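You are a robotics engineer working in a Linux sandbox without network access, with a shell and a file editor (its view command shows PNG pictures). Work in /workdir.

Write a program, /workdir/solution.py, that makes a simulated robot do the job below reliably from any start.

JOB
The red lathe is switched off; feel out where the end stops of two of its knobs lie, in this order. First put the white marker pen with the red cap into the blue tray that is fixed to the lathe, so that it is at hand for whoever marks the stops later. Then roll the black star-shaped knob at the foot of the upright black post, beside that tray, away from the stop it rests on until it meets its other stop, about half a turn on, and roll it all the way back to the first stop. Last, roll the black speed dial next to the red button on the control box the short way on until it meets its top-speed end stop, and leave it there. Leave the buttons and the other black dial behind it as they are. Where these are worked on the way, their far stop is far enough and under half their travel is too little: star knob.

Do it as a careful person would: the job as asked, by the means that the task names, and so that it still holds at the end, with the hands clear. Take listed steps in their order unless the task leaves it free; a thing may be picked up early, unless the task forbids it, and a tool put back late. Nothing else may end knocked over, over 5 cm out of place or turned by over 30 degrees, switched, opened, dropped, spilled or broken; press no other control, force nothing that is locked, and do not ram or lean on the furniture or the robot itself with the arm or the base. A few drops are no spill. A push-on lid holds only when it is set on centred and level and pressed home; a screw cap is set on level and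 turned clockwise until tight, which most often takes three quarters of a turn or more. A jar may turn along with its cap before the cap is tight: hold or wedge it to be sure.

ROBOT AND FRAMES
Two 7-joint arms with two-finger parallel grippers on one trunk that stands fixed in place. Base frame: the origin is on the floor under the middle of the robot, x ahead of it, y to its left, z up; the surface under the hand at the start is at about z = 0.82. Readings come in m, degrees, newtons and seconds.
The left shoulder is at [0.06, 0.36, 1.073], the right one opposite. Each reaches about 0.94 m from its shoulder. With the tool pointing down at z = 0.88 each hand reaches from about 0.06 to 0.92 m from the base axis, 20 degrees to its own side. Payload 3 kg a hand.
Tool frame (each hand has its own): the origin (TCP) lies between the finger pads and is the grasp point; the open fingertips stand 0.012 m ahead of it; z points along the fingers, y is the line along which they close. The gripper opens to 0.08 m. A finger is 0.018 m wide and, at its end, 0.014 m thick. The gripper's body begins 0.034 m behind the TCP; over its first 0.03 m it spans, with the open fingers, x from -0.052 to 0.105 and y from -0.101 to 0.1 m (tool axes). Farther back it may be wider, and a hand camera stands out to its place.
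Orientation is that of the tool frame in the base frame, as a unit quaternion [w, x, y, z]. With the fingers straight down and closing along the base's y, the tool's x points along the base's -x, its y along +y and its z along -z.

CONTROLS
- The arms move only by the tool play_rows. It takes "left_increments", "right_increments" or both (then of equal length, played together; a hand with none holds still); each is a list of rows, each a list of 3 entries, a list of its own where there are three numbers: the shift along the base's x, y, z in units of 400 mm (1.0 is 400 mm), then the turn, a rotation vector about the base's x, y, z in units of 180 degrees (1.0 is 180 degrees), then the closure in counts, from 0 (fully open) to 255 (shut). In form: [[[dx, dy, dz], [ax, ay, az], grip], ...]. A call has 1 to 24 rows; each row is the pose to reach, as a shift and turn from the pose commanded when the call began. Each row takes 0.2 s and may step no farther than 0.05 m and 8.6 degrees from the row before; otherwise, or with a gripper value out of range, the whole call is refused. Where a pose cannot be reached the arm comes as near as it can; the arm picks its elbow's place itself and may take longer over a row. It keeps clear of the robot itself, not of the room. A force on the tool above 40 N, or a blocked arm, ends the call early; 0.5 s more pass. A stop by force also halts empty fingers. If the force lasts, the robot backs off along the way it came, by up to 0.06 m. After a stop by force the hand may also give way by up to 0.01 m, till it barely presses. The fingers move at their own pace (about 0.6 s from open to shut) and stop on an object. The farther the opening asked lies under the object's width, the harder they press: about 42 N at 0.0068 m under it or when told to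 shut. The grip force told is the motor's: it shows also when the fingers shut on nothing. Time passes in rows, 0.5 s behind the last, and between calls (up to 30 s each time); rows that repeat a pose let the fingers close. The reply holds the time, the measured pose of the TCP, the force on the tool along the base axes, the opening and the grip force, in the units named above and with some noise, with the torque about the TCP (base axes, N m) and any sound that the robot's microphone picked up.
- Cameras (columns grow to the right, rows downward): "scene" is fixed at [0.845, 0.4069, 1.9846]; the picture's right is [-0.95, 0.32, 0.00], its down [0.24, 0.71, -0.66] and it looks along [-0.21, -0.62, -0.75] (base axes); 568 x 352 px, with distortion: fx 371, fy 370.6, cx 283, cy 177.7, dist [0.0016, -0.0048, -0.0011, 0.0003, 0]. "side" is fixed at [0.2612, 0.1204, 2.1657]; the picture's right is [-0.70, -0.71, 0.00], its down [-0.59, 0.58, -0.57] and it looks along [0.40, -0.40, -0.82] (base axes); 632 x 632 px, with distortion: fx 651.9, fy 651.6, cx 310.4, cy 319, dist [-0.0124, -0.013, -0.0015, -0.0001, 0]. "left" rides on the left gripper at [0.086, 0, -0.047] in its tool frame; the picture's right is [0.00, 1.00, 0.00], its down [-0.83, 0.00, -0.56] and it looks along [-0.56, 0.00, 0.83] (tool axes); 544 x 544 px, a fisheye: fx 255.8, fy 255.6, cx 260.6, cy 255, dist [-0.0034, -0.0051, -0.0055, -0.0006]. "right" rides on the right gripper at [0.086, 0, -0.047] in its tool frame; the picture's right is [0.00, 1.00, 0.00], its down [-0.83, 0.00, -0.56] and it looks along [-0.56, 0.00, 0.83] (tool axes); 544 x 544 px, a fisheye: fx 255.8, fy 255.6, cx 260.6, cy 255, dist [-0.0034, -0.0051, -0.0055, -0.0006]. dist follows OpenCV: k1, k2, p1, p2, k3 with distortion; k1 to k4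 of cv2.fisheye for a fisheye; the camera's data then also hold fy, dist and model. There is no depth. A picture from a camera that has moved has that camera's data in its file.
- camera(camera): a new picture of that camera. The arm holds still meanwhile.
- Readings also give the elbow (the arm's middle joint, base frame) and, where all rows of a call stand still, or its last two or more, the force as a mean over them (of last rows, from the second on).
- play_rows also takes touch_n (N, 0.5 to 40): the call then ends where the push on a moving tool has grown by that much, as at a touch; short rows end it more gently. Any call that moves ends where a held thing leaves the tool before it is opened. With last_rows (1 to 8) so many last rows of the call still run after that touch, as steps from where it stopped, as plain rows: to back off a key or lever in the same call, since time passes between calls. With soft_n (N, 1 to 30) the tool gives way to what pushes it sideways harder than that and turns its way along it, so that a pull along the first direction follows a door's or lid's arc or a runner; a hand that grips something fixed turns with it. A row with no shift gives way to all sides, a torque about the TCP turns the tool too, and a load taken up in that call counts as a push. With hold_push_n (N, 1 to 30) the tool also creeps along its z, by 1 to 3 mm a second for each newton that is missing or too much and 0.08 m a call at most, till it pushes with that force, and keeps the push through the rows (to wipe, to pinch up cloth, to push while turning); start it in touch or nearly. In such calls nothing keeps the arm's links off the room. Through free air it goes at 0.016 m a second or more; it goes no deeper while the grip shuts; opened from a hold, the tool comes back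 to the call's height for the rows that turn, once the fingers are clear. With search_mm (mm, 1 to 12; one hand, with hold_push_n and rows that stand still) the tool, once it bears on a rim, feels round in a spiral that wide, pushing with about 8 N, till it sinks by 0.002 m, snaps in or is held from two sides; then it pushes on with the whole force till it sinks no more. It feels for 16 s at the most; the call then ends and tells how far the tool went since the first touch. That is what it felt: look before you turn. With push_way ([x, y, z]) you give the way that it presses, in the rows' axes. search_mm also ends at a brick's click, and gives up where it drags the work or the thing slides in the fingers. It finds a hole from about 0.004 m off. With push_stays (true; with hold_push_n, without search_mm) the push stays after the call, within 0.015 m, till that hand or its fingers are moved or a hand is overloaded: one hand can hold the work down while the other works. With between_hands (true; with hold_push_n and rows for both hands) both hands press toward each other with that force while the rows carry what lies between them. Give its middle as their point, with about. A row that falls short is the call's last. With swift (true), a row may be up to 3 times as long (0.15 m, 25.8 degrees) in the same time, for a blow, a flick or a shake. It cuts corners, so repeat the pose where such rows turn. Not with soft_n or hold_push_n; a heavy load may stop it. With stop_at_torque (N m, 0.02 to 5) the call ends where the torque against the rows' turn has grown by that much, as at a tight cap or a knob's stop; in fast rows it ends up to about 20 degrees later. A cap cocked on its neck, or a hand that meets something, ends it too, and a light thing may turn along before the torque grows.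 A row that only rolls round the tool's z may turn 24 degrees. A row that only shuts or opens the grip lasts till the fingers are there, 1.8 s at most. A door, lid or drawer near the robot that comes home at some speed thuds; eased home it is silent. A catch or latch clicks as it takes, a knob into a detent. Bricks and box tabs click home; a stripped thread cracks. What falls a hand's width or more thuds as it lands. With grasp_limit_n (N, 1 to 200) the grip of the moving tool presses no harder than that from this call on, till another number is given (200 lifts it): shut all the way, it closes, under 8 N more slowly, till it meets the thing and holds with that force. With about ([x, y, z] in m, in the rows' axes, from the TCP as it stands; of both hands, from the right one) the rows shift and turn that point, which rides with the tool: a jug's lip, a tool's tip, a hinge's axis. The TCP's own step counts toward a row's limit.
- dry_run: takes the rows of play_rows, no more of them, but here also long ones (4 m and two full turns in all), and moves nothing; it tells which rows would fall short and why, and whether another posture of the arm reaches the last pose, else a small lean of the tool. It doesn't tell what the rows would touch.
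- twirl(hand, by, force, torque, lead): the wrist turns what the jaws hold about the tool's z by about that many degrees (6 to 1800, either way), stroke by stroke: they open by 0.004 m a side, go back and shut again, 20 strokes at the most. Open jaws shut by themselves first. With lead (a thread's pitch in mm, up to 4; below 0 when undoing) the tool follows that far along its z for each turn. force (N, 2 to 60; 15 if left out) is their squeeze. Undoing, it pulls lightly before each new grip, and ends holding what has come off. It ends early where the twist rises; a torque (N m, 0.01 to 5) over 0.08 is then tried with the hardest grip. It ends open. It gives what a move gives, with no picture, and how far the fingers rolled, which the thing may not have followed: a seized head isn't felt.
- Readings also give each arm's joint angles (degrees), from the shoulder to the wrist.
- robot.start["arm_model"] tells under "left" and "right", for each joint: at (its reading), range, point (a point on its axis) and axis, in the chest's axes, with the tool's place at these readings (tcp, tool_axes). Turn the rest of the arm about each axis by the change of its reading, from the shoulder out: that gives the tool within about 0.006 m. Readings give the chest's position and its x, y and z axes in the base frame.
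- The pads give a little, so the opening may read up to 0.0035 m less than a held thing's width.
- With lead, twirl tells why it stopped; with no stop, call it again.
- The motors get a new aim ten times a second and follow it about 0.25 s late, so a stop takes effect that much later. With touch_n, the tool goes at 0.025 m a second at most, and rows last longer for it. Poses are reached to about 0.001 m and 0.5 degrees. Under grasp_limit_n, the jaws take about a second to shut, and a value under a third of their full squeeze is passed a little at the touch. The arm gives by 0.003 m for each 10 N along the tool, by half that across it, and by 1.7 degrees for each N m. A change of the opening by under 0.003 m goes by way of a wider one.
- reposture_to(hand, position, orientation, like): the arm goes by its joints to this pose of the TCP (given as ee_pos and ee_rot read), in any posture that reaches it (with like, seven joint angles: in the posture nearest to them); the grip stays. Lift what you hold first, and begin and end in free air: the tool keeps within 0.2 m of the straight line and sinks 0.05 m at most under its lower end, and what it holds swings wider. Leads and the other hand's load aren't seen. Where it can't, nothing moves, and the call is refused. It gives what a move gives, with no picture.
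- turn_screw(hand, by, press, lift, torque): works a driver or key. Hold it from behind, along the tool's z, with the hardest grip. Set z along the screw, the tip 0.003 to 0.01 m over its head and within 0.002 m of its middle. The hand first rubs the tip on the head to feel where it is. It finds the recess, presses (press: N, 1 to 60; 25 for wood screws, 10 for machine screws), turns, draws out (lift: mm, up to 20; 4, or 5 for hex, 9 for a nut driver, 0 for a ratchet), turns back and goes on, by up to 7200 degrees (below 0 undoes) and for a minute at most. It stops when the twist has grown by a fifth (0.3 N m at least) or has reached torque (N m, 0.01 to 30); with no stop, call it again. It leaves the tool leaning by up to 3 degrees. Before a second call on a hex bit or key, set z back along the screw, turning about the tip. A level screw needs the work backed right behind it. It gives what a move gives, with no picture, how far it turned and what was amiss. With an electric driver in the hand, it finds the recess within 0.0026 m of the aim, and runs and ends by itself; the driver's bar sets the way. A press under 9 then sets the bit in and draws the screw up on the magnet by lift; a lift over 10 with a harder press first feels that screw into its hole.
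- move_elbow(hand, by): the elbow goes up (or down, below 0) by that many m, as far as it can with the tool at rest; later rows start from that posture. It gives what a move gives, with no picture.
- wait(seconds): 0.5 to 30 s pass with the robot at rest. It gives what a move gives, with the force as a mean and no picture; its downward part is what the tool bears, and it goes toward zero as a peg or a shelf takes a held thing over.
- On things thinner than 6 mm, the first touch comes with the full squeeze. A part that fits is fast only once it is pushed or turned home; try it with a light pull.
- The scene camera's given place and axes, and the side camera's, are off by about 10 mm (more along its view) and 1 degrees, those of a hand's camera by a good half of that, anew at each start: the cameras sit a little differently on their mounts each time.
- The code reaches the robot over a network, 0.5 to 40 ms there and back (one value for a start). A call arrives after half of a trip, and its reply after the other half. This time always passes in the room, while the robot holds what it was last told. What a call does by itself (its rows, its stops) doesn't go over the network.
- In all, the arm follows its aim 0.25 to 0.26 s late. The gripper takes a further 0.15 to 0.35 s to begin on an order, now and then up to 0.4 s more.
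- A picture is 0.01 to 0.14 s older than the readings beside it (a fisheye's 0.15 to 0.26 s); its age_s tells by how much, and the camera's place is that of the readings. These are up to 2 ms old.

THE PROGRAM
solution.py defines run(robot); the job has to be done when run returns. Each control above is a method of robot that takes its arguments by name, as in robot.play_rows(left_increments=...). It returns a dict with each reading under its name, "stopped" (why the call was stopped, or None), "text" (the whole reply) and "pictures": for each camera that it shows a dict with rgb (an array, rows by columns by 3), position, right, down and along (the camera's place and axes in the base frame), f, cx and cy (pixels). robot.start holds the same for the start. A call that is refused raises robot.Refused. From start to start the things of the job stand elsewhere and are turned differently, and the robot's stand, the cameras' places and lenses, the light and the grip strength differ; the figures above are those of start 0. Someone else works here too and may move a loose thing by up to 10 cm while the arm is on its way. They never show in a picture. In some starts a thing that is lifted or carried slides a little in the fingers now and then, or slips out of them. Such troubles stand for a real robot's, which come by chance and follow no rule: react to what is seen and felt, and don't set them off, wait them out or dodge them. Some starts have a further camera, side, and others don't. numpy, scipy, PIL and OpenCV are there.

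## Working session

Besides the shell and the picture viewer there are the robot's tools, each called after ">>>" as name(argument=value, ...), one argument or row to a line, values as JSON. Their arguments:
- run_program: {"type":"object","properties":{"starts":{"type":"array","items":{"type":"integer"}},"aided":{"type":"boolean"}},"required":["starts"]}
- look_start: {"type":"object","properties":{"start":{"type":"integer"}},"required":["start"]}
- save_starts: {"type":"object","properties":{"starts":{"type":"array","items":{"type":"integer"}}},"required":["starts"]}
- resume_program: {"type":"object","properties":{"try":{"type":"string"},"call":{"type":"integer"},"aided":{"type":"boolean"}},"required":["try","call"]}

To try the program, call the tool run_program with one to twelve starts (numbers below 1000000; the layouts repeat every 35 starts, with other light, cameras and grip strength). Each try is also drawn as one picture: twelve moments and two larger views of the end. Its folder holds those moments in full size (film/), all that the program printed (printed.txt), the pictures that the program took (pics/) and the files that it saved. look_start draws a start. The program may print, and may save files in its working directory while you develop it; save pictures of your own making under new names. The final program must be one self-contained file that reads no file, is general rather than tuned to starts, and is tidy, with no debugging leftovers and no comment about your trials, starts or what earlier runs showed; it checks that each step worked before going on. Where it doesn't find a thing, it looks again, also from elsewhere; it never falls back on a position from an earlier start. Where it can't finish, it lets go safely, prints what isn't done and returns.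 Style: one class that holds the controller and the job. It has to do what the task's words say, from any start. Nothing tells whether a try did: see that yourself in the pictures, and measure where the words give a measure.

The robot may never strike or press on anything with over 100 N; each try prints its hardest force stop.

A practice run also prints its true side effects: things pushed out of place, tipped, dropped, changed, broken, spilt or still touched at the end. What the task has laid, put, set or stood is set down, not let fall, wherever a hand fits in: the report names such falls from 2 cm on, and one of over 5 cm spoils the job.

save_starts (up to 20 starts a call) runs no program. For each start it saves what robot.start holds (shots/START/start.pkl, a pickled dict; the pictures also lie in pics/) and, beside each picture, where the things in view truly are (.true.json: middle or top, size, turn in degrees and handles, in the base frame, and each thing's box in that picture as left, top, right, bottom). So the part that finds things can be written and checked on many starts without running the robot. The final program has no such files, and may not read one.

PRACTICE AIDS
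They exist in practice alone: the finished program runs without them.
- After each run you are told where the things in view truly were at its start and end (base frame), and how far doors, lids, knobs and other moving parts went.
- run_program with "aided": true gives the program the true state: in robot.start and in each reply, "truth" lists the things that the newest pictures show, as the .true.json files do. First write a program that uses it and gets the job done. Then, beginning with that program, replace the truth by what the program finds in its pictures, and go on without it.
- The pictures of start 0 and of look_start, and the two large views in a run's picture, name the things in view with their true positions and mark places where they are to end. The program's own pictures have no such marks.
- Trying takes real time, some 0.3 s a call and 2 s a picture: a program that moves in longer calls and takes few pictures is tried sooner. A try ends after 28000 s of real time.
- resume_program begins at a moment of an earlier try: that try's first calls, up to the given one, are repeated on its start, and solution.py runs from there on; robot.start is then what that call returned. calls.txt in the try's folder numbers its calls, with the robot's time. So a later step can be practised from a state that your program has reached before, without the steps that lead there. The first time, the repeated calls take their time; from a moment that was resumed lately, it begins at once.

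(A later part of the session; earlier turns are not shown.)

View /workdir/v/c.png

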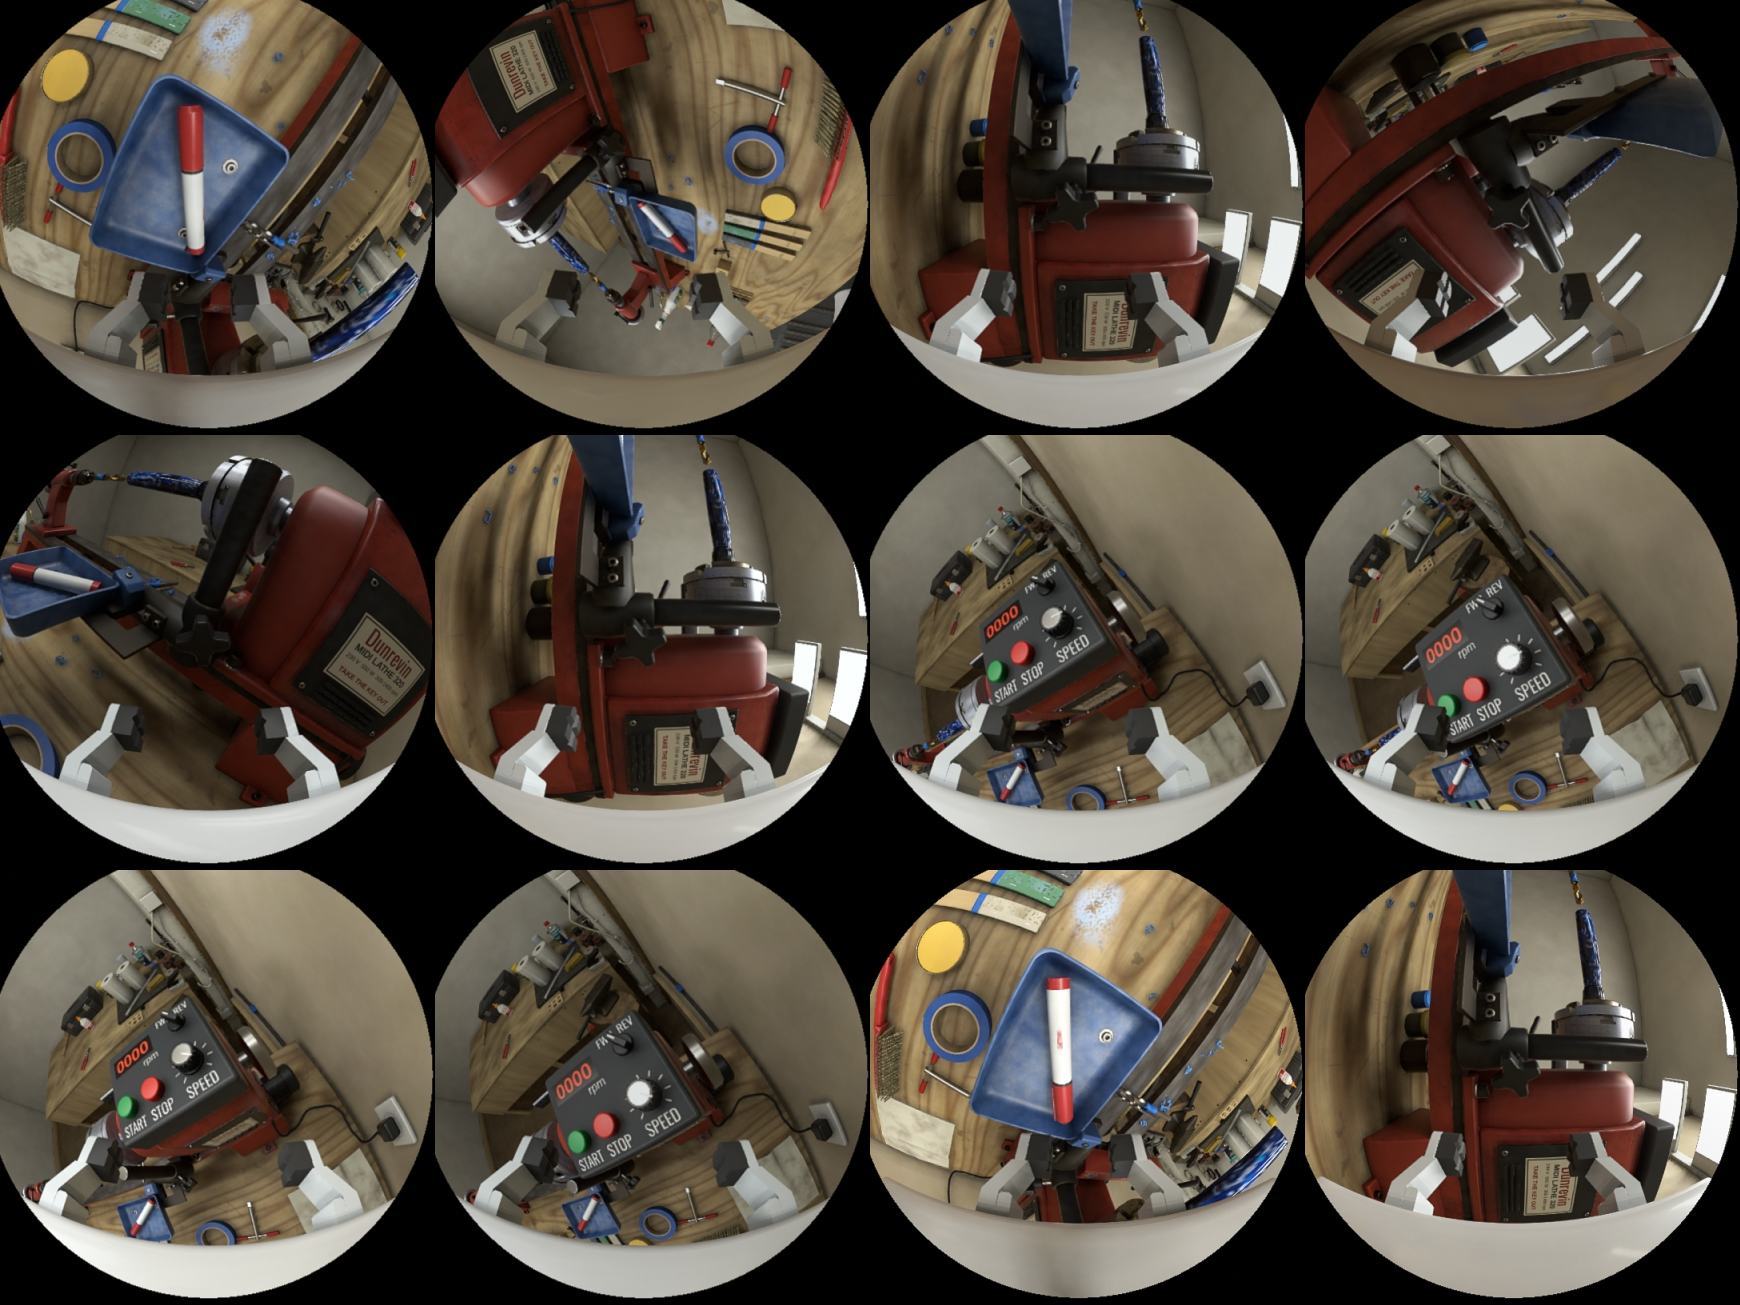

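>>> run_program(
  starts=[9,13,20,26,28,33],
  aided=true,
)

```text
start 9: the program ran to its end; ended at 223 s after 148 calls; force stops 0; side effects: none; picture: runs/011_start9/film.png
truly, at the start (base frame, m): marker pen middle [0.338, -0.335, 0.829], turned -135.0 degrees; blue dust tray top [0.798, -0.05, 0.968], turned -90.0 degrees; star knob middle [0.846, -0.222, 0.998], turned to 180.0 degrees (shut 0.0, open 180.0); speed dial middle [0.923, -0.397, 1.216], turned to 235.0 degrees (shut 0.0, open 270.0)
truly, at the end (base frame, m): marker pen middle [0.798, -0.047, 0.979], turned 122.0 degrees; blue dust tray top [0.798, -0.05, 0.968], turned -90.0 degrees; star knob middle [0.846, -0.222, 0.998], turned to 180.0 degrees (shut 0.0, open 180.0); speed dial middle [0.923, -0.397, 1.216], turned to 269.4 degrees (shut 0.0, open 270.0); green start button middle [0.919, -0.316, 1.213], slid to -0.0 (shut 0.0, open 0.004); red stop button middle [0.919, -0.352, 1.213], slid to -0.0 (shut 0.0, open 0.004); chuck screw middle [0.916, -0.187, 1.132], turned to 853.3 degrees (shut 0.0, open 1440.0); accessory post middle [0.884, -0.2, 1.047], slid to -0.0 (shut 0.0, open 0.035); first chuck jaw middle [0.914, -0.153, 1.101], slid to 0.008 (shut 0.0, open 0.014); fourth chuck jaw middle [0.946, -0.153, 1.141], slid to 0.008 (shut 0.0, open 0.014); four-jaw chuck middle [0.95, -0.235, 1.105], turned to -0.0 degrees (shut 0.0, open 360.0); direction switch middle [0.976, -0.401, 1.215], turned to 0.0 degrees (shut 0.0, open 60.0); second chuck jaw middle [0.954, -0.153, 1.069], slid to 0.008 (shut 0.0, open 0.014); blue resin handle middle [0.95, -0.067, 1.105], turned 90.0 degrees; third chuck jaw middle [0.986, -0.153, 1.109], slid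 to 0.008 (shut 0.0, open 0.014)
truly, parts that move: star knob turns from 0 (shut) to 180 (open) degrees: 180 at the start, -0 to 180 on the way, 180 at the end; speed dial turns from 0 (shut) to 270 (open) degrees: 235 at the start, 235 to 269.4 on the way, 269.4 at the end; green start button slides from 0 (shut) to 4 (open) mm: -0 at the start, -0 to -0 on the way, -0 at the end; chuck screw turns from 0 (shut) to 1440 (open) degrees: 853.3 at the start, 853.3 to 853.3 on the way, 853.3 at the end; red stop button slides from 0 (shut) to 4 (open) mm: -0 at the start, -0 to -0 on the way, -0 at the end; first chuck jaw slides from 0 (shut) to 14 (open) mm: 8 at the start, 8 to 8 on the way, 8 at the end; fourth chuck jaw slides from 0 (shut) to 14 (open) mm: 8 at the start, 8 to 8 on the way, 8 at the end; accessory post slides from 0 (shut) to 35 (open) mm: -0 at the start, -0 to -0 on the way, -0 at the end
 -4.4 [177.6] tq -0.84 -0.65 F [ 0.4 -1.8  4.6] 0.0316 41.8 
turn -1.5 -2.6 [179.4] tq -0.88 -0.52 F [ 2.2 -1.5  4.4] 0.0316 42.3 
turn 0.0 -1.5 [180.0] tq -0.86 -0.94 F [ 1.8 -0.9  4. ] 0.0316 42.2 
turn 1.5 -1.0 [180.0] tq -1.38 -1.37 F [ 1.8 -1.   3.7] 0.0317 42.3 
k3 t 148.6 dp [-0.4  1.  -1.2] F [0.0, 0.9, -0.3] M [-0.01, 0.0, 0.01] op 0.0545 0.0 q [26, 28, -24, 115, 150, 60, -59] ey -0.298 
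up t 151.7 dp [-0.1  0.  -0.2] F [-0.2, 0.0, -0.2] M [-0.02, -0.01, -0.02] op 0.0545 0.0 q [68, 12, -70, 125, 136, 50, -28] ey -0.2991 
unflip t 154.9 dp [0.3 0.4 0.5] F [0.4, -0.7, 0.0] M [0.02, 0.01, 0.01] op 0.0545 0.1 q [109, 21, -109, 117, 36, 24, -79] ey -0.249 
d0 t 158.6 dp [-0.5  0.2  0.3] F [-1.1, 0.5, 0.5] M [0.0, 0.0, 0.01] op 0.0545 0.2 q [44, 21, -52, 97, 23, 11, -157] ey -0.2959 
d1 t 161.2 dp [-0.2 -0.2  0.1] F [-0.2, 0.3, 0.3] M [-0.03, -0.02, 0.0] op 0.0545 0.1 q [31, 32, -46, 72, 26, 35, -154] ey -0.2971 
dial t 172.9 dp [-1.2  0.8  0.4] F [-0.4, 0.6, 0.0] M [-0.02, -0.02, -0.01] op 0.0325 0.1 q [25, 50, -56, 55, 66, 50, -38] ey -0.312 
dgrip t 176.1 dp [-0.6 -0.1  0.3] F [1.7, -2.4, 0.5] M [0.02, 0.01, -0.03] op 0.0256 25.0 q [24, 50, -56, 54, 66, 50, -37] ey -0.31 
dturn t 179.4 dp [-0.6 -0.   0.5] F [1.0, -1.8, 2.6] M [-0.01, 0.01, 0.0] op 0.0255 25.3 q [31, 55, -66, 56, 57, 45, -12] ey -0.2832 
dial [255.0] -10.0 [ 1.4 -1.3  2.4] [0.02 0.04 0.01]
dgrip t 188.2 dp [ 0.1 -0.   0.2] F [-0.1, 0.0, -0.7] M [0.01, 0.02, -0.03] op 0.0257 25.3 q [25, 50, -57, 54, 68, 50, -38] ey -0.3095 
dturn t 191.1 dp [0. 0. 0.] F [0.9, 1.1, 0.0] M [-0.1, -0.04, -0.03] op 0.0255 25.1 q [30, 54, -64, 56, 60, 45, -19] ey -0.2846 stopped in row 13 (right hand): the torque grew by the amount asked; the commanded pose is now the measured one
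dial [268.6] -5.3 [0.3 1.3 0.2] [-0.12 -0.    0.  ]
dgrip t 199.9 dp [-0.8 -0.   0.1] F [-0.9, -0.5, -0.6] M [-0.01, -0.01, 0.01] op 0.0257 24.9 q [24, 50, -55, 54, 66, 50, -38] ey -0.3124 
dturn t 200.8 dp [0. 0. 0.] F [0.5, 0.5, 1.1] M [0.15, 0.09, 0.05] op 0.0257 24.9 q [24, 50, -55, 55, 65, 49, -36] ey -0.3101 stopped in row 3 (right hand): the torque grew by the amount asked; the commanded pose is now the measured one
dial [269.4] 9.0 [0.2 0.6 0. ] [ 0.06  0.02 -0.01]
d2 t 216.4 dp [-0.4  0.2  0.6] F [0.8, 0.7, -0.5] M [-0.01, 0.0, 0.0] op 0.0799 0.0 q [43, 20, -51, 97, 21, 11, -155] ey -0.2976 
d3 t 219.0 dp [-0.3  0.2  0. ] F [0.1, 0.1, 0.9] M [-0.01, 0.02, -0.04] op 0.0799 0.0 q [32, 33, -48, 72, 28, 35, -155] ey -0.2964

start 13: the program ran to its end; ended at 259 s after 177 calls; force stops 0; side effects: none; picture: runs/011_start13/film.png
truly, at the start (base frame, m): marker pen middle [0.339, -0.209, 0.829], turned 117.0 degrees; blue dust tray top [0.798, -0.15, 0.968], turned -90.0 degrees; star knob middle [0.846, -0.322, 0.998], turned to 180.0 degrees (shut 0.0, open 180.0); speed dial middle [0.923, -0.497, 1.216], turned to 235.0 degrees (shut 0.0, open 270.0)
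truly, at the end (base frame, m): marker pen middle [0.808, -0.144, 0.977], turned 123.0 degrees; blue dust tray top [0.798, -0.15, 0.968], turned -90.0 degrees; star knob middle [0.846, -0.322, 0.998], turned to 180.0 degrees (shut 0.0, open 180.0); speed dial middle [0.923, -0.497, 1.216], turned to 269.4 degrees (shut 0.0, open 270.0); chuck screw middle [0.916, -0.287, 1.132], turned to 853.3 degrees (shut 0.0, open 1440.0); green start button middle [0.919, -0.416, 1.213], slid to -0.0 (shut 0.0, open 0.004); first chuck jaw middle [0.914, -0.254, 1.101], slid to 0.008 (shut 0.0, open 0.014); fourth chuck jaw middle [0.946, -0.254, 1.141], slid to 0.008 (shut 0.0, open 0.014); accessory post middle [0.884, -0.3, 1.047], slid to -0.0 (shut 0.0, open 0.035); red stop button middle [0.919, -0.452, 1.213], slid to -0.0 (shut 0.0, open 0.004); blue resin handle middle [0.95, -0.167, 1.105], turned 90.0 degrees; four-jaw chuck middle [0.95, -0.335, 1.105], turned to -0.0 degrees (shut 0.0, open 360.0); second chuck jaw middle [0.954, -0.254, 1.069], slid to 0.008 (shut 0.0, open 0.014); third chuck jaw middle [0.986, -0.254, 1.109], slid to 0.008 (shut 0.0, open 0.014)
truly, parts that move: star knob turns from 0 (shut) to 180 (open) degrees: 180 at the start, -0 to 180 on the way, 180 at the end; speed dial turns from 0 (shut) to 270 (open) degrees: 235 at the start, 235 to 269.4 on the way, 269.4 at the end; first chuck jaw slides from 0 (shut) to 14 (open) mm: 8 at the start, 8 to 8 on the way, 8 at the end; fourth chuck jaw slides from 0 (shut) to 14 (open) mm: 8 at the start, 8 to 8 on the way, 8 at the end; accessory post slides from 0 (shut) to 35 (open) mm: -0 at the start, -0 to -0 on the way, -0 at the end; green start button slides from 0 (shut) to 4 (open)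 mm: -0 at the start, -0 to -0 on the way, -0 at the end; four-jaw chuck turns from 0 (shut) to 360 (open) degrees: -0 at the start, -0 to -0 on the way, -0 at the end; second chuck jaw slides from 0 (shut) to 14 (open) mm: 8 at the start, 8 to 8 on the way, 8 at the end
4.5 2.6 [180.0] tq -0.89 -0.9 F [-0.3  0.7 -0.1] 0.0329 21.0 
turn 6.0 4.4 [180.0] tq -0.72 -0.8 F [-0.4  0.2 -0. ] 0.0337 21.2 
turn 7.5 5.7 [180.0] tq -0.8 -0.79 F [0.6 2.4 0.1] 0.034 20.8 
turn 9.0 7.2 [180.0] tq -0.82 -0.79 F [-3.7  2.8  0.1] 0.0345 20.2 
k3 t 183.8 dp [ 0.8 -0.1  1. ] F [0.6, 0.0, -0.6] M [-0.02, -0.04, -0.01] op 0.0555 0.1 q [22, 30, -32, 115, 142, 68, -53] ey -0.318 
up t 186.9 dp [ 0.2 -0.2  0.4] F [0.4, -0.6, 0.5] M [0.01, -0.01, -0.01] op 0.0555 0.0 q [58, 17, -73, 125, 128, 61, -21] ey -0.3076 
unflip t 189.7 dp [ 0.2 -0.2  0.2] F [-0.5, 0.0, -0.6] M [-0.02, 0.01, -0.01] op 0.0555 0.1 q [103, 19, -112, 117, 45, 27, -95] ey -0.274 
d0 t 193.8 dp [-0.1  0.4  0.4] F [0.0, 0.6, -0.4] M [-0.02, 0.0, -0.02] op 0.0555 0.2 q [39, 26, -57, 91, 55, 18, -186] ey -0.3027 
d1 t 196.6 dp [-0.1  0.4 -0.1] F [0.8, 0.6, -0.6] M [0.0, 0.0, 0.02] op 0.0555 0.1 q [32, 47, -71, 66, 62, 47, -175] ey -0.2957 
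dial t 208.9 dp [ 0.3 -0.1 -0.5] F [0.2, -0.1, -0.1] M [-0.03, -0.02, -0.03] op 0.0334 0.1 q [15, 62, -76, 44, 92, 64, -42] ey -0.3615 
dgrip t 211.9 dp [ 0.2 -0.4 -0.4] F [-0.3, 0.2, 0.9] M [0.03, 0.01, -0.02] op 0.026 21.2 q [15, 62, -76, 44, 92, 64, -42] ey -0.3615 
dturn t 215.2 dp [ 0.3 -0.5 -0.3] F [1.7, 1.7, 0.2] M [0.11, 0.02, 0.03] op 0.026 20.7 q [22, 65, -84, 49, 83, 56, -21] ey -0.3283 
dial [254.7] -10.0 [1.7 1.8 0.4] [ 0.02  0.02 -0.02]
dgrip t 223.9 dp [ 0.1 -0.3  0.5] F [0.2, -0.1, 0.2] M [0.03, 0.0, 0.02] op 0.0259 20.9 q [15, 61, -74, 44, 89, 63, -42] ey -0.3628 
dturn t 227.0 dp [0. 0. 0.] F [1.3, -1.5, 0.6] M [-0.04, -0.06, -0.01] op 0.0254 21.0 q [22, 65, -83, 49, 86, 57, -27] ey -0.3256 stopped in row 13 (right hand): the torque grew by the amount asked; the commanded pose is now the measured one
dial [268.3] -5.8 [0.5 0.8 0.4] [-0.11 -0.01 -0.01]
dgrip t 235.7 dp [ 0.  -0.2  0.7] F [-0.2, -1.4, -0.4] M [-0.01, -0.06, -0.03] op 0.0252 20.9 q [15, 62, -75, 44, 91, 64, -42] ey -0.3638 
dturn t 236.8 dp [0. 0. 0.] F [0.4, 0.9, 0.2] M [-0.06, 0.08, 0.0] op 0.0252 21.1 q [16, 62, -76, 45, 90, 62, -41] ey -0.3601 stopped in row 3 (right hand): the torque grew by the amount asked; the commanded pose is now the measured one
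dial [269.4] 8.4 [0.4 0.6 0.1] [-0.02 -0.07 -0.  ]
d2 t 253.1 dp [-0.1 -0.1  0.1] F [0.6, -0.4, -0.7] M [0.04, 0.01, 0.04] op 0.0799 0.1 q [39, 26, -57, 91, 54, 19, -186] ey -0.2974 
d3 t 255.9 dp [ 0.  -0.3  0.1] F [-0.9, 0.6, 0.2] M [0.0, -0.03, 0.01] op 0.0799 0.1 q [32, 47, -71, 66, 63, 47, -175] ey -0.2958

start 20: the program ran to its end; ended at 236 s after 164 calls; force stops 0; side effects: none; picture: runs/011_start20/film.png
truly, at the start (base frame, m): marker pen middle [0.302, 0.008, 0.829], turned 14.0 degrees; blue dust tray top [0.798, -0.05, 0.968], turned -90.0 degrees; star knob middle [0.846, -0.222, 0.998], turned to 180.0 degrees (shut 0.0, open 180.0); speed dial middle [0.923, -0.397, 1.216], turned to 235.0 degrees (shut 0.0, open 270.0)
truly, at the end (base frame, m): marker pen middle [0.795, -0.051, 0.979], turned -58.0 degrees; blue dust tray top [0.798, -0.05, 0.968], turned -90.0 degrees; star knob middle [0.846, -0.222, 0.998], turned to 180.0 degrees (shut 0.0, open 180.0); speed dial middle [0.923, -0.397, 1.216], turned to 269.4 degrees (shut 0.0, open 270.0); green start button middle [0.919, -0.316, 1.213], slid to -0.0 (shut 0.0, open 0.004); red stop button middle [0.919, -0.352, 1.213], slid to -0.0 (shut 0.0, open 0.004); chuck screw middle [0.916, -0.187, 1.132], turned to 853.3 degrees (shut 0.0, open 1440.0); accessory post middle [0.884, -0.2, 1.047], slid to -0.0 (shut 0.0, open 0.035); first chuck jaw middle [0.914, -0.153, 1.101], slid to 0.008 (shut 0.0, open 0.014); fourth chuck jaw middle [0.946, -0.153, 1.141], slid to 0.008 (shut 0.0, open 0.014); four-jaw chuck middle [0.95, -0.235, 1.105], turned to -0.0 degrees (shut 0.0, open 360.0); direction switch middle [0.976, -0.401, 1.215], turned to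 0.0 degrees (shut 0.0, open 60.0); second chuck jaw middle [0.954, -0.153, 1.069], slid to 0.008 (shut 0.0, open 0.014); blue resin handle middle [0.95, -0.067, 1.105], turned 90.0 degrees; third chuck jaw middle [0.986, -0.153, 1.109], slid to 0.008 (shut 0.0, open 0.014)
truly, parts that move: star knob turns from 0 (shut) to 180 (open) degrees: 180 at the start, 0 to 180 on the way, 180 at the end; speed dial turns from 0 (shut) to 270 (open) degrees: 235 at the start, 235 to 269.9 on the way, 269.4 at the end; green start button slides from 0 (shut) to 4 (open) mm: -0 at the start, -0 to -0 on the way, -0 at the end; red stop button slides from 0 (shut) to 4 (open) mm: -0 at the start, -0 to -0 on the way, -0 at the end; chuck screw turns from 0 (shut) to 1440 (open) degrees: 853.3 at the start, 853.3 to 853.3 on the way, 853.3 at the end; first chuck jaw slides from 0 (shut) to 14 (open) mm: 8 at the start, 8 to 8 on the way, 8 at the end; fourth chuck jaw slides from 0 (shut) to 14 (open) mm: 8 at the start, 8 to 8 on the way, 8 at the end; accessory post slides from 0 (shut) to 35 (open) mm: -0 at the start, -0 to -0 on the way, -0 at the end
.04 -1.05 F [ 2.7 -0.8 -0.1] 0.0331 25.2 
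turn 6.0 4.2 [180.0] tq -1.01 -1.04 F [-2.  -2.   2.3] 0.0334 24.8 
turn 7.5 5.5 [180.0] tq -0.98 -0.99 F [-2.  -1.9  2.4] 0.0338 24.9 
turn 9.0 7.1 [180.0] tq -1.03 -0.92 F [-0.7 -0.4  4.2] 0.0346 25.1 
k3 t 162.0 dp [ 0.7  0.5 -0.6] F [-0.2, 0.1, -0.4] M [0.02, -0.05, 0.04] op 0.0553 0.0 q [26, 29, -25, 114, 150, 60, -59] ey -0.2977 
up t 165.0 dp [-0.3  0.  -0.2] F [-0.2, -0.3, 0.8] M [-0.02, -0.01, 0.01] op 0.0553 0.1 q [68, 12, -70, 125, 136, 50, -28] ey -0.3037 
unflip t 168.2 dp [ 0.2  0.3 -0.5] F [0.0, -0.5, -0.2] M [-0.02, 0.0, 0.01] op 0.0553 0.0 q [110, 21, -109, 118, 36, 24, -79] ey -0.2517 
d0 t 171.9 dp [ 0.3  0.1 -0.1] F [-0.6, -0.1, -0.3] M [0.01, 0.0, 0.0] op 0.0553 0.0 q [44, 21, -52, 97, 23, 11, -156] ey -0.2935 
d1 t 174.7 dp [ 0.1 -0.2  0.3] F [0.1, -0.8, -0.4] M [-0.01, -0.03, -0.03] op 0.0553 0.1 q [31, 32, -46, 72, 26, 35, -154] ey -0.3012 
dial t 186.5 dp [0.3 1.3 0.3] F [0.0, -0.6, -0.6] M [-0.05, 0.01, -0.04] op 0.0331 0.2 q [24, 50, -56, 54, 66, 50, -37] ey -0.3095 
dgrip t 189.4 dp [ 0.  -0.2  0.3] F [-1.5, -1.2, -0.3] M [0.02, 0.0, 0.01] op 0.0257 24.9 q [24, 50, -56, 54, 66, 50, -37] ey -0.3125 
dturn t 192.8 dp [ 0.  -0.3  0.4] F [-0.1, -0.9, 0.7] M [-0.03, 0.0, -0.03] op 0.0257 25.3 q [31, 55, -66, 56, 57, 46, -12] ey -0.2841 
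dial [254.7] -10.0 [-0.  -1.2 -0.1] [ 0.02 -0.01 -0.01]
dgrip t 201.3 dp [ 0.2 -0.2  0. ] F [0.2, -0.1, -0.1] M [-0.03, 0.01, 0.01] op 0.0257 24.9 q [24, 50, -56, 54, 67, 50, -38] ey -0.3106 
dturn t 204.3 dp [0. 0. 0.] F [0.6, -0.8, 0.7] M [0.0, -0.07, 0.01] op 0.0255 24.8 q [30, 54, -64, 56, 59, 46, -18] ey -0.2868 stopped in row 13 (right hand): the torque grew by the amount asked; the commanded pose is now the measured one
dial [269.4] -5.4 [ 0.4 -0.3  0. ] [-0.02 -0.02  0.01]
dgrip t 212.8 dp [-0.5 -0.1  0.2] F [-0.2, -3.0, 0.6] M [-0.04, -0.01, 0.02] op 0.0256 25.2 q [24, 50, -54, 54, 65, 50, -37] ey -0.3125 
dturn t 213.6 dp [0. 0. 0.] F [0.9, -1.8, -0.6] M [-0.03, -0.05, 0.02] op 0.0256 24.6 q [24, 50, -54, 55, 65, 50, -37] ey -0.3099 stopped in row 2 (right hand): the torque grew by the amount asked; the commanded pose is now the measured one
dial [269.4] 9.8 [ 0.3 -0.4  0.1] [-0.01 -0.03  0.02]
d2 t 228.9 dp [0.3 0.5 0.2] F [-0.4, -0.7, 0.0] M [0.04, 0.0, 0.03] op 0.0796 0.1 q [44, 20, -51, 97, 22, 11, -156] ey -0.2978 
d3 t 231.5 dp [0.1 0.2 0.3] F [0.3, -0.4, -0.4] M [-0.02, -0.02, -0.01] op 0.0796 0.1 q [32, 32, -47, 72, 27, 35, -154] ey -0.2988

start 26: the program ran to its end; ended at 221 s after 149 calls; force stops 2, the hardest at 40 N; side effects: none; picture: runs/011_start26/film.png
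truly, at the start (base frame, m): marker pen middle [0.353, -0.323, 0.829], turned -40.0 degrees; blue dust tray top [0.798, -0.1, 0.968], turned -90.0 degrees; star knob middle [0.846, -0.272, 0.998], turned to 180.0 degrees (shut 0.0, open 180.0); speed dial middle [0.923, -0.447, 1.216], turned to 235.0 degrees (shut 0.0, open 270.0)
truly, at the end (base frame, m): marker pen middle [0.791, -0.106, 0.977], turned -60.0 degrees; blue dust tray top [0.798, -0.1, 0.968], turned -90.0 degrees; star knob middle [0.846, -0.272, 0.998], turned to 180.0 degrees (shut 0.0, open 180.0); speed dial middle [0.923, -0.447, 1.216], turned to 269.3 degrees (shut 0.0, open 270.0); green start button middle [0.919, -0.366, 1.213], slid to -0.0 (shut 0.0, open 0.004); chuck screw middle [0.916, -0.237, 1.132], turned to 853.3 degrees (shut 0.0, open 1440.0); red stop button middle [0.919, -0.402, 1.213], slid to -0.0 (shut 0.0, open 0.004); first chuck jaw middle [0.914, -0.203, 1.101], slid to 0.008 (shut 0.0, open 0.014); accessory post middle [0.884, -0.25, 1.047], slid to -0.0 (shut 0.0, open 0.035); fourth chuck jaw middle [0.946, -0.203, 1.141], slid to 0.008 (shut 0.0, open 0.014); four-jaw chuck middle [0.95, -0.285, 1.105], turned to -0.0 degrees (shut 0.0, open 360.0); blue resin handle middle [0.95, -0.117, 1.105], turned 90.0 degrees; second chuck jaw middle [0.954, -0.203, 1.069], slid to 0.008 (shut 0.0, open 0.014); third chuck jaw middle [0.986, -0.203, 1.109], slid to 0.008 (shut 0.0, open 0.014); direction switch middle [0.976, -0.451, 1.215], turned to 0.0 degrees (shut 0.0, open 60.0)
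truly, parts that move: star knob turns from 0 (shut) to 180 (open) degrees: 180 at the start, 90.7 to 180 on the way, 180 at the end; speed dial turns from 0 (shut) to 270 (open) degrees: 235 at the start, 235 to 269.3 on the way, 269.3 at the end; green start button slides from 0 (shut) to 4 (open) mm: -0 at the start, -0 to -0 on the way, -0 at the end; chuck screw turns from 0 (shut) to 1440 (open) degrees: 853.3 at the start, 853.3 to 853.3 on the way, 853.3 at the end; first chuck jaw slides from 0 (shut) to 14 (open) mm: 8 at the start, 8 to 8 on the way, 8 at the end; fourth chuck jaw slides from 0 (shut) to 14 (open) mm: 8 at the start, 8 to 8 on the way, 8 at the end; accessory post slides from 0 (shut) to 35 (open) mm: -0 at the start, -0 to -0 on the way, -0 at the end; red stop button slides from 0 (shut) to 4 (open) mm: -0 at the start, -0 to -0 on the way, -0 at the end
rn -3.0 -5.2 [176.9] tq -0.8 -0.52 F [-0.2  0.1  0.2] 0.0316 41.8 
turn -1.5 -3.7 [178.4] tq -0.83 -0.61 F [-0.2  0.1  0.3] 0.0317 41.8 
turn 0.0 -2.2 [179.8] tq -0.84 -0.8 F [-0.4  0.2 -0.1] 0.0317 42.3 
turn 1.5 -1.5 [180.0] tq -1.31 -1.24 F [-0.2  0.4  0.1] 0.0317 41.6 
k3 t 143.2 dp [-0.1  0.1  0.5] F [0.3, 0.1, -0.1] M [0.02, 0.0, 0.02] op 0.0546 0.1 q [35, 32, -40, 116, 149, 67, -51] ey -0.2789 
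up t 146.0 dp [-0.2  0.1 -0.4] F [1.2, -0.2, -0.4] M [0.02, -0.03, 0.06] op 0.0546 0.1 q [65, 14, -73, 126, 132, 55, -24] ey -0.2994 
unflip t 149.0 dp [-0.7 -0.2  0.7] F [-0.2, -0.7, -0.5] M [0.01, -0.01, -0.01] op 0.0546 0.2 q [106, 21, -111, 117, 42, 26, -89] ey -0.2553 
d0 t 152.9 dp [-0.4  0.1 -0.3] F [-0.2, -0.6, 0.7] M [0.0, 0.0, -0.02] op 0.0546 0.0 q [42, 23, -54, 94, 40, 14, -173] ey -0.2967 
d1 t 155.7 dp [-0.4  0.1  0.5] F [0.3, -0.5, -0.1] M [-0.02, 0.02, -0.02] op 0.0546 0.1 q [32, 37, -57, 70, 42, 39, -166] ey -0.2945 
dial t 167.8 dp [ 0.6 -0.6  0.2] F [-0.3, 0.5, 0.4] M [0.0, -0.02, 0.0] op 0.0327 0.0 q [21, 56, -67, 50, 80, 57, -41] ey -0.3309 
dgrip t 170.7 dp [0.7 0.2 0. ] F [0.9, 1.8, 0.4] M [0.0, 0.04, 0.0] op 0.0257 25.1 q [21, 56, -67, 50, 80, 57, -41] ey -0.3276 
dturn t 174.1 dp [ 0.7 -0.   0.1] F [3.6, 0.0, 2.0] M [0.05, -0.01, -0.02] op 0.0257 24.9 q [28, 60, -75, 53, 71, 50, -18] ey -0.2995 
dial [255.1] -10.0 [4.6 0.1 0.8] [0.01 0.   0.  ]
dgrip t 183.2 dp [-1.1 -0.2  0.2] F [-1.0, 0.2, 0.0] M [-0.01, 0.0, 0.02] op 0.0259 25.1 q [22, 55, -65, 52, 78, 56, -42] ey -0.3256 
dturn t 186.4 dp [0. 0. 0.] F [0.2, -0.7, 1.2] M [0.0, 0.05, 0.03] op 0.0255 25.0 q [27, 58, -72, 54, 70, 50, -22] ey -0.3016 stopped in row 14 (right hand): the torque grew by the amount asked; the commanded pose is now the measured one
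dial [268.4] -6.7 [0.4 0.7 0.2] [-0.08  0.02  0.01]
dgrip t 196.2 dp [-0.2 -0.   0.7] F [0.2, -0.6, -0.3] M [0.01, 0.0, -0.02] op 0.0255 25.1 q [20, 54, -62, 50, 75, 56, -41] ey -0.3309 
dturn t 197.2 dp [0. 0. 0.] F [0.9, 0.6, 0.1] M [-0.04, -0.05, 0.01] op 0.0255 24.9 q [21, 54, -63, 51, 75, 55, -40] ey -0.3264 stopped in row 3 (right hand): the torque grew by the amount asked; the commanded pose is now the measured one
dial [269.3] 8.6 [0.4 0.7 0.2] [ 0.01 -0.04 -0.01]
d2 t 213.7 dp [-0.5 -0.   0.1] F [0.3, -0.4, 0.2] M [-0.01, 0.0, 0.03] op 0.0796 0.1 q [46, 25, -59, 93, 47, 16, -177] ey -0.2853 
d3 t 216.5 dp [-0.5 -0.2 -0.4] F [1.2, 0.3, 0.5] M [-0.01, 0.01, 0.02] op 0.0796 0.0 q [32, 37, -57, 70, 42, 39, -166] ey -0.2969

start 28: the program ran to its end; ended at 217 s after 148 calls; force stops 0; side effects: none; picture: runs/011_start28/film.png
truly, at the start (base frame, m): marker pen middle [0.363, -0.015, 0.829], turned 59.0 degrees; blue dust tray top [0.798, -0.1, 0.968], turned -90.0 degrees; star knob middle [0.846, -0.272, 0.998], turned to 180.0 degrees (shut 0.0, open 180.0); speed dial middle [0.923, -0.447, 1.216], turned to 235.0 degrees (shut 0.0, open 270.0)
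truly, at the end (base frame, m): marker pen middle [0.8, -0.099, 0.98], turned -58.0 degrees; blue dust tray top [0.798, -0.1, 0.968], turned -90.0 degrees; star knob middle [0.846, -0.272, 0.998], turned to 180.0 degrees (shut 0.0, open 180.0); speed dial middle [0.923, -0.447, 1.216], turned to 269.0 degrees (shut 0.0, open 270.0); green start button middle [0.919, -0.366, 1.213], slid to -0.0 (shut 0.0, open 0.004); chuck screw middle [0.916, -0.237, 1.132], turned to 853.3 degrees (shut 0.0, open 1440.0); red stop button middle [0.919, -0.402, 1.213], slid to -0.0 (shut 0.0, open 0.004); first chuck jaw middle [0.914, -0.203, 1.101], slid to 0.008 (shut 0.0, open 0.014); accessory post middle [0.884, -0.25, 1.047], slid to -0.0 (shut 0.0, open 0.035); fourth chuck jaw middle [0.946, -0.203, 1.141], slid to 0.008 (shut 0.0, open 0.014); four-jaw chuck middle [0.95, -0.285, 1.105], turned to -0.0 degrees (shut 0.0, open 360.0); blue resin handle middle [0.95, -0.117, 1.105], turned 90.0 degrees; second chuck jaw middle [0.954, -0.203, 1.069], slid to 0.008 (shut 0.0, open 0.014); third chuck jaw middle [0.986, -0.203, 1.109], slid to 0.008 (shut 0.0, open 0.014); direction switch middle [0.976, -0.451, 1.215], turned to 0.0 degrees (shut 0.0, open 60.0)
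truly, parts that move: star knob turns from 0 (shut) to 180 (open) degrees: 180 at the start, 0 to 180 on the way, 180 at the end; speed dial turns from 0 (shut) to 270 (open) degrees: 235 at the start, 235 to 269.8 on the way, 269 at the end; chuck screw turns from 0 (shut) to 1440 (open) degrees: 853.3 at the start, 853.3 to 853.3 on the way, 853.3 at the end; first chuck jaw slides from 0 (shut) to 14 (open) mm: 8 at the start, 8 to 8 on the way, 8 at the end; green start button slides from 0 (shut) to 4 (open) mm: -0 at the start, -0 to -0 on the way, -0 at the end; fourth chuck jaw slides from 0 (shut) to 14 (open) mm: 8 at the start, 8 to 8 on the way, 8 at the end; accessory post slides from 0 (shut) to 35 (open) mm: -0 at the start, -0 to -0 on the way, -0 at the end; red stop button slides from 0 (shut) to 4 (open) mm: -0 at the start, -0 to -0 on the way, -0 at the end
.0 
turn -3.0 -4.4 [177.6] tq -0.67 -0.44 F [-0.2  0.2 -0.1] 0.0319 32.4 
turn -1.5 -3.0 [179.0] tq -0.71 -0.63 F [-0.2  0.1 -0.2] 0.0319 32.0 
turn 0.0 -1.6 [180.0] tq -0.81 -0.74 F [-0.2  0.2 -0.2] 0.0319 32.1 
turn 1.5 -0.8 [180.0] tq -1.17 -1.21 F [-0.4 -0.2  0.2] 0.0317 31.9 
k3 t 142.5 dp [0.1 0.4 0.3] F [-0.6, 0.2, -1.3] M [-0.04, -0.03, -0.05] op 0.055 0.1 q [27, 30, -32, 115, 146, 65, -54] ey -0.3 
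up t 145.5 dp [0.  0.6 0.2] F [0.1, 0.9, 0.2] M [-0.02, 0.0, 0.0] op 0.055 0.0 q [65, 14, -73, 125, 132, 55, -24] ey -0.3044 
unflip t 148.4 dp [-0.  -0.1  0.3] F [-0.4, -1.1, 0.2] M [0.01, 0.01, 0.01] op 0.055 0.1 q [106, 20, -111, 117, 42, 26, -89] ey -0.2591 
d0 t 152.3 dp [ 0.3 -0.2 -0.1] F [0.3, 0.8, -0.6] M [0.02, 0.02, -0.01] op 0.055 0.1 q [41, 23, -53, 94, 40, 13, -173] ey -0.301 
d1 t 155.1 dp [-0.1 -0.1 -0.1] F [-1.0, 0.4, -0.6] M [-0.04, 0.02, 0.0] op 0.055 0.1 q [32, 37, -57, 70, 42, 39, -165] ey -0.2966 
dial t 166.8 dp [0.8 0.2 0. ] F [0.6, -0.6, 0.1] M [-0.02, -0.03, -0.05] op 0.0324 0.1 q [21, 56, -67, 50, 80, 58, -41] ey -0.3328 
dgrip t 169.7 dp [ 0.9 -0.  -0.2] F [-0.1, 0.3, 0.1] M [0.02, -0.01, 0.05] op 0.0257 25.4 q [21, 56, -67, 50, 80, 58, -41] ey -0.3328 
dturn t 173.0 dp [ 0.8 -0.3 -0.1] F [5.0, -0.8, 0.8] M [0.0, -0.02, 0.01] op 0.0257 25.2 q [28, 60, -75, 53, 71, 51, -18] ey -0.2982 
dial [255.1] -10.0 [ 4.4 -0.8  0.7] [0. 0. 0.]
dgrip t 182.2 dp [-0.1 -0.   0.5] F [-0.4, 0.8, 0.7] M [-0.01, 0.02, 0.02] op 0.0256 25.3 q [21, 55, -64, 51, 78, 56, -42] ey -0.33 
dturn t 185.2 dp [0. 0. 0.] F [-0.3, -0.5, 1.3] M [-0.08, 0.0, -0.01] op 0.0254 25.6 q [27, 58, -71, 54, 70, 50, -23] ey -0.3031 stopped in row 13 (right hand): the torque grew by the amount asked; the commanded pose is now the measured one
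dial [269.7] -6.0 [ 0.1 -0.2  0.3] [ 0.01 -0.02 -0.  ]
dgrip t 194.0 dp [ 0.2  0.3 -0.1] F [0.3, -0.4, -0.6] M [-0.01, 0.03, -0.01] op 0.0254 22.9 q [21, 54, -62, 51, 76, 55, -41] ey -0.3325 
dturn t 194.9 dp [0. 0. 0.] F [-0.7, -0.4, 0.3] M [-0.11, 0.05, 0.02] op 0.0254 23.6 q [20, 54, -62, 50, 75, 55, -40] ey -0.3316 stopped in row 3 (right hand): the torque grew by the amount asked; the commanded pose is now the measured one
dial [269.0] 9.2 [0.3 0.  0.1] [-0.04  0.05  0.  ]
d2 t 210.5 dp [ 0.4 -0.2  0.7] F [0.1, 0.0, 0.8] M [0.0, -0.02, 0.01] op 0.0799 0.0 q [46, 26, -60, 93, 47, 16, -177] ey -0.2824 
d3 t 213.3 dp [ 0.3 -0.2  0.3] F [-0.1, 0.0, 0.6] M [0.0, 0.06, 0.05] op 0.0799 0.1 q [32, 38, -57, 69, 43, 39, -165] ey -0.2966

start 33: the program ran to its end; ended at 241 s after 163 calls; force stops 0; side effects: none; picture: runs/011_start33/film.png
truly, at the start (base frame, m): marker pen middle [0.411, -0.235, 0.829], turned -134.0 degrees; blue dust tray top [0.798, -0.1, 0.968], turned -90.0 degrees; star knob middle [0.846, -0.272, 0.998], turned to 180.0 degrees (shut 0.0, open 180.0); speed dial middle [0.923, -0.447, 1.216], turned to 235.0 degrees (shut 0.0, open 270.0)
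truly, at the end (base frame, m): marker pen middle [0.798, -0.1, 0.98], turned 122.0 degrees; blue dust tray top [0.798, -0.1, 0.968], turned -90.0 degrees; star knob middle [0.846, -0.272, 0.998], turned to 180.0 degrees (shut 0.0, open 180.0); speed dial middle [0.923, -0.447, 1.216], turned to 269.6 degrees (shut 0.0, open 270.0); green start button middle [0.919, -0.366, 1.213], slid to -0.0 (shut 0.0, open 0.004); chuck screw middle [0.916, -0.237, 1.132], turned to 853.3 degrees (shut 0.0, open 1440.0); red stop button middle [0.919, -0.402, 1.213], slid to -0.0 (shut 0.0, open 0.004); first chuck jaw middle [0.914, -0.203, 1.101], slid to 0.008 (shut 0.0, open 0.014); accessory post middle [0.884, -0.25, 1.047], slid to -0.0 (shut 0.0, open 0.035); fourth chuck jaw middle [0.946, -0.203, 1.141], slid to 0.008 (shut 0.0, open 0.014); four-jaw chuck middle [0.95, -0.285, 1.105], turned to -0.0 degrees (shut 0.0, open 360.0); blue resin handle middle [0.95, -0.117, 1.105], turned 90.0 degrees; second chuck jaw middle [0.954, -0.203, 1.069], slid to 0.008 (shut 0.0, open 0.014); third chuck jaw middle [0.986, -0.203, 1.109], slid to 0.008 (shut 0.0, open 0.014); direction switch middle [0.976, -0.451, 1.215], turned to 0.0 degrees (shut 0.0, open 60.0)
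truly, parts that move: star knob turns from 0 (shut) to 180 (open) degrees: 180 at the start, 0 to 180 on the way, 180 at the end; speed dial turns from 0 (shut) to 270 (open) degrees: 235 at the start, 235 to 270 on the way, 269.6 at the end; first chuck jaw slides from 0 (shut) to 14 (open) mm: 8 at the start, 8 to 8 on the way, 8 at the end; green start button slides from 0 (shut) to 4 (open) mm: -0 at the start, -0 to -0 on the way, -0 at the end; fourth chuck jaw slides from 0 (shut) to 14 (open) mm: 8 at the start, 8 to 8 on the way, 8 at the end; accessory post slides from 0 (shut) to 35 (open) mm: -0 at the start, -0 to -0 on the way, -0 at the end; red stop button slides from 0 (shut) to 4 (open) mm: -0 at the start, -0 to -0 on the way, -0 at the end; four-jaw chuck turns from 0 (shut) to 360 (open) degrees: -0 at the start, -0 to -0 on the way, -0 at the end
[180.0] tq -0.91 -0.92 F [-0.2 -0.4  3.1] 0.0329 27.1 
turn 6.0 4.5 [180.0] tq -0.89 -0.84 F [-0.5  2.6  2.5] 0.0336 27.1 
turn 7.5 5.9 [180.0] tq -0.83 -0.84 F [2.9 1.7 0.3] 0.0335 26.8 
turn 9.0 7.5 [180.0] tq -0.76 -0.78 F [-0.7  1.2 -0.1] 0.0346 26.3 
k3 t 165.2 dp [ 0.3 -0.4  0.2] F [0.7, 0.5, -0.8] M [-0.01, -0.01, -0.03] op 0.0553 0.1 q [26, 30, -31, 115, 146, 65, -55] ey -0.2992 
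up t 168.2 dp [-0.3  0.  -0.6] F [0.9, -0.1, 0.0] M [0.01, -0.03, 0.0] op 0.0553 0.0 q [65, 14, -73, 126, 132, 55, -24] ey -0.3027 
unflip t 171.1 dp [-0.   0.3 -0.2] F [0.9, -0.1, 0.3] M [-0.01, 0.02, 0.0] op 0.0553 0.2 q [106, 21, -110, 117, 42, 26, -88] ey -0.2566 
d0 t 175.1 dp [ 0.2 -0.1  0. ] F [-0.6, 0.2, -0.1] M [0.0, 0.02, -0.01] op 0.0553 0.0 q [42, 23, -54, 94, 40, 14, -173] ey -0.297 
d1 t 177.9 dp [-0.1 -0.  -0.1] F [-0.2, 0.3, 0.5] M [0.0, 0.01, -0.01] op 0.0553 0.2 q [32, 37, -56, 70, 42, 39, -165] ey -0.296 
dial t 191.3 dp [-0.4  0.4  0. ] F [-0.4, -0.2, 0.3] M [0.02, 0.05, 0.0] op 0.0332 0.1 q [22, 56, -68, 51, 81, 57, -42] ey -0.3277 
dgrip t 194.3 dp [-0.4  0.1 -0.1] F [0.3, -0.4, -0.1] M [-0.02, -0.02, -0.02] op 0.0256 26.8 q [22, 56, -68, 51, 81, 57, -42] ey -0.3277 
dturn t 197.6 dp [-0.3  0.1  0.1] F [1.6, 0.0, 2.0] M [0.21, -0.03, 0.06] op 0.0256 27.1 q [28, 60, -76, 53, 72, 51, -18] ey -0.2979 
dial [255.1] -10.0 [ 1.5 -0.6  2.7] [ 0.22 -0.03 -0.  ]
dgrip t 206.5 dp [-0.1 -0.1  0. ] F [0.4, -0.7, 0.6] M [-0.02, -0.05, 0.02] op 0.0257 26.7 q [22, 57, -68, 50, 81, 58, -42] ey -0.3248 
dturn t 209.5 dp [0. 0. 0.] F [1.2, 0.4, -0.1] M [-0.08, -0.06, 0.02] op 0.0256 26.9 q [27, 59, -74, 53, 74, 52, -24] ey -0.3029 stopped in row 13 (right hand): the torque grew by the amount asked; the commanded pose is now the measured one
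dial [269.4] -5.2 [0.4 0.1 0.3] [-0.02  0.    0.02]
dgrip t 217.8 dp [ 0.1 -0.   1. ] F [1.5, -2.3, 0.5] M [-0.05, -0.02, -0.01] op 0.0252 26.9 q [21, 56, -66, 50, 79, 57, -42] ey -0.3297 
dturn t 218.7 dp [0. 0. 0.] F [1.5, -1.3, 0.8] M [-0.06, -0.01, 0.0] op 0.0252 27.0 q [21, 56, -66, 50, 79, 57, -41] ey -0.3279 stopped in row 2 (right hand): the torque grew by the amount asked; the commanded pose is now the measured one
dial [269.6] 9.8 [ 0.6 -0.3  0.4] [ 0.   -0.04 -0.01]
d2 t 233.9 dp [-0.   0.3 -0.2] F [0.1, -0.5, -0.3] M [-0.03, 0.01, 0.0] op 0.08 0.1 q [42, 23, -54, 94, 40, 14, -173] ey -0.2991 
d3 t 236.8 dp [-0.5  0.4 -0.3] F [-0.1, -0.6, 1.2] M [0.0, -0.01, 0.03] op 0.08 0.1 q [32, 37, -57, 70, 42, 39, -165] ey -0.2972
```

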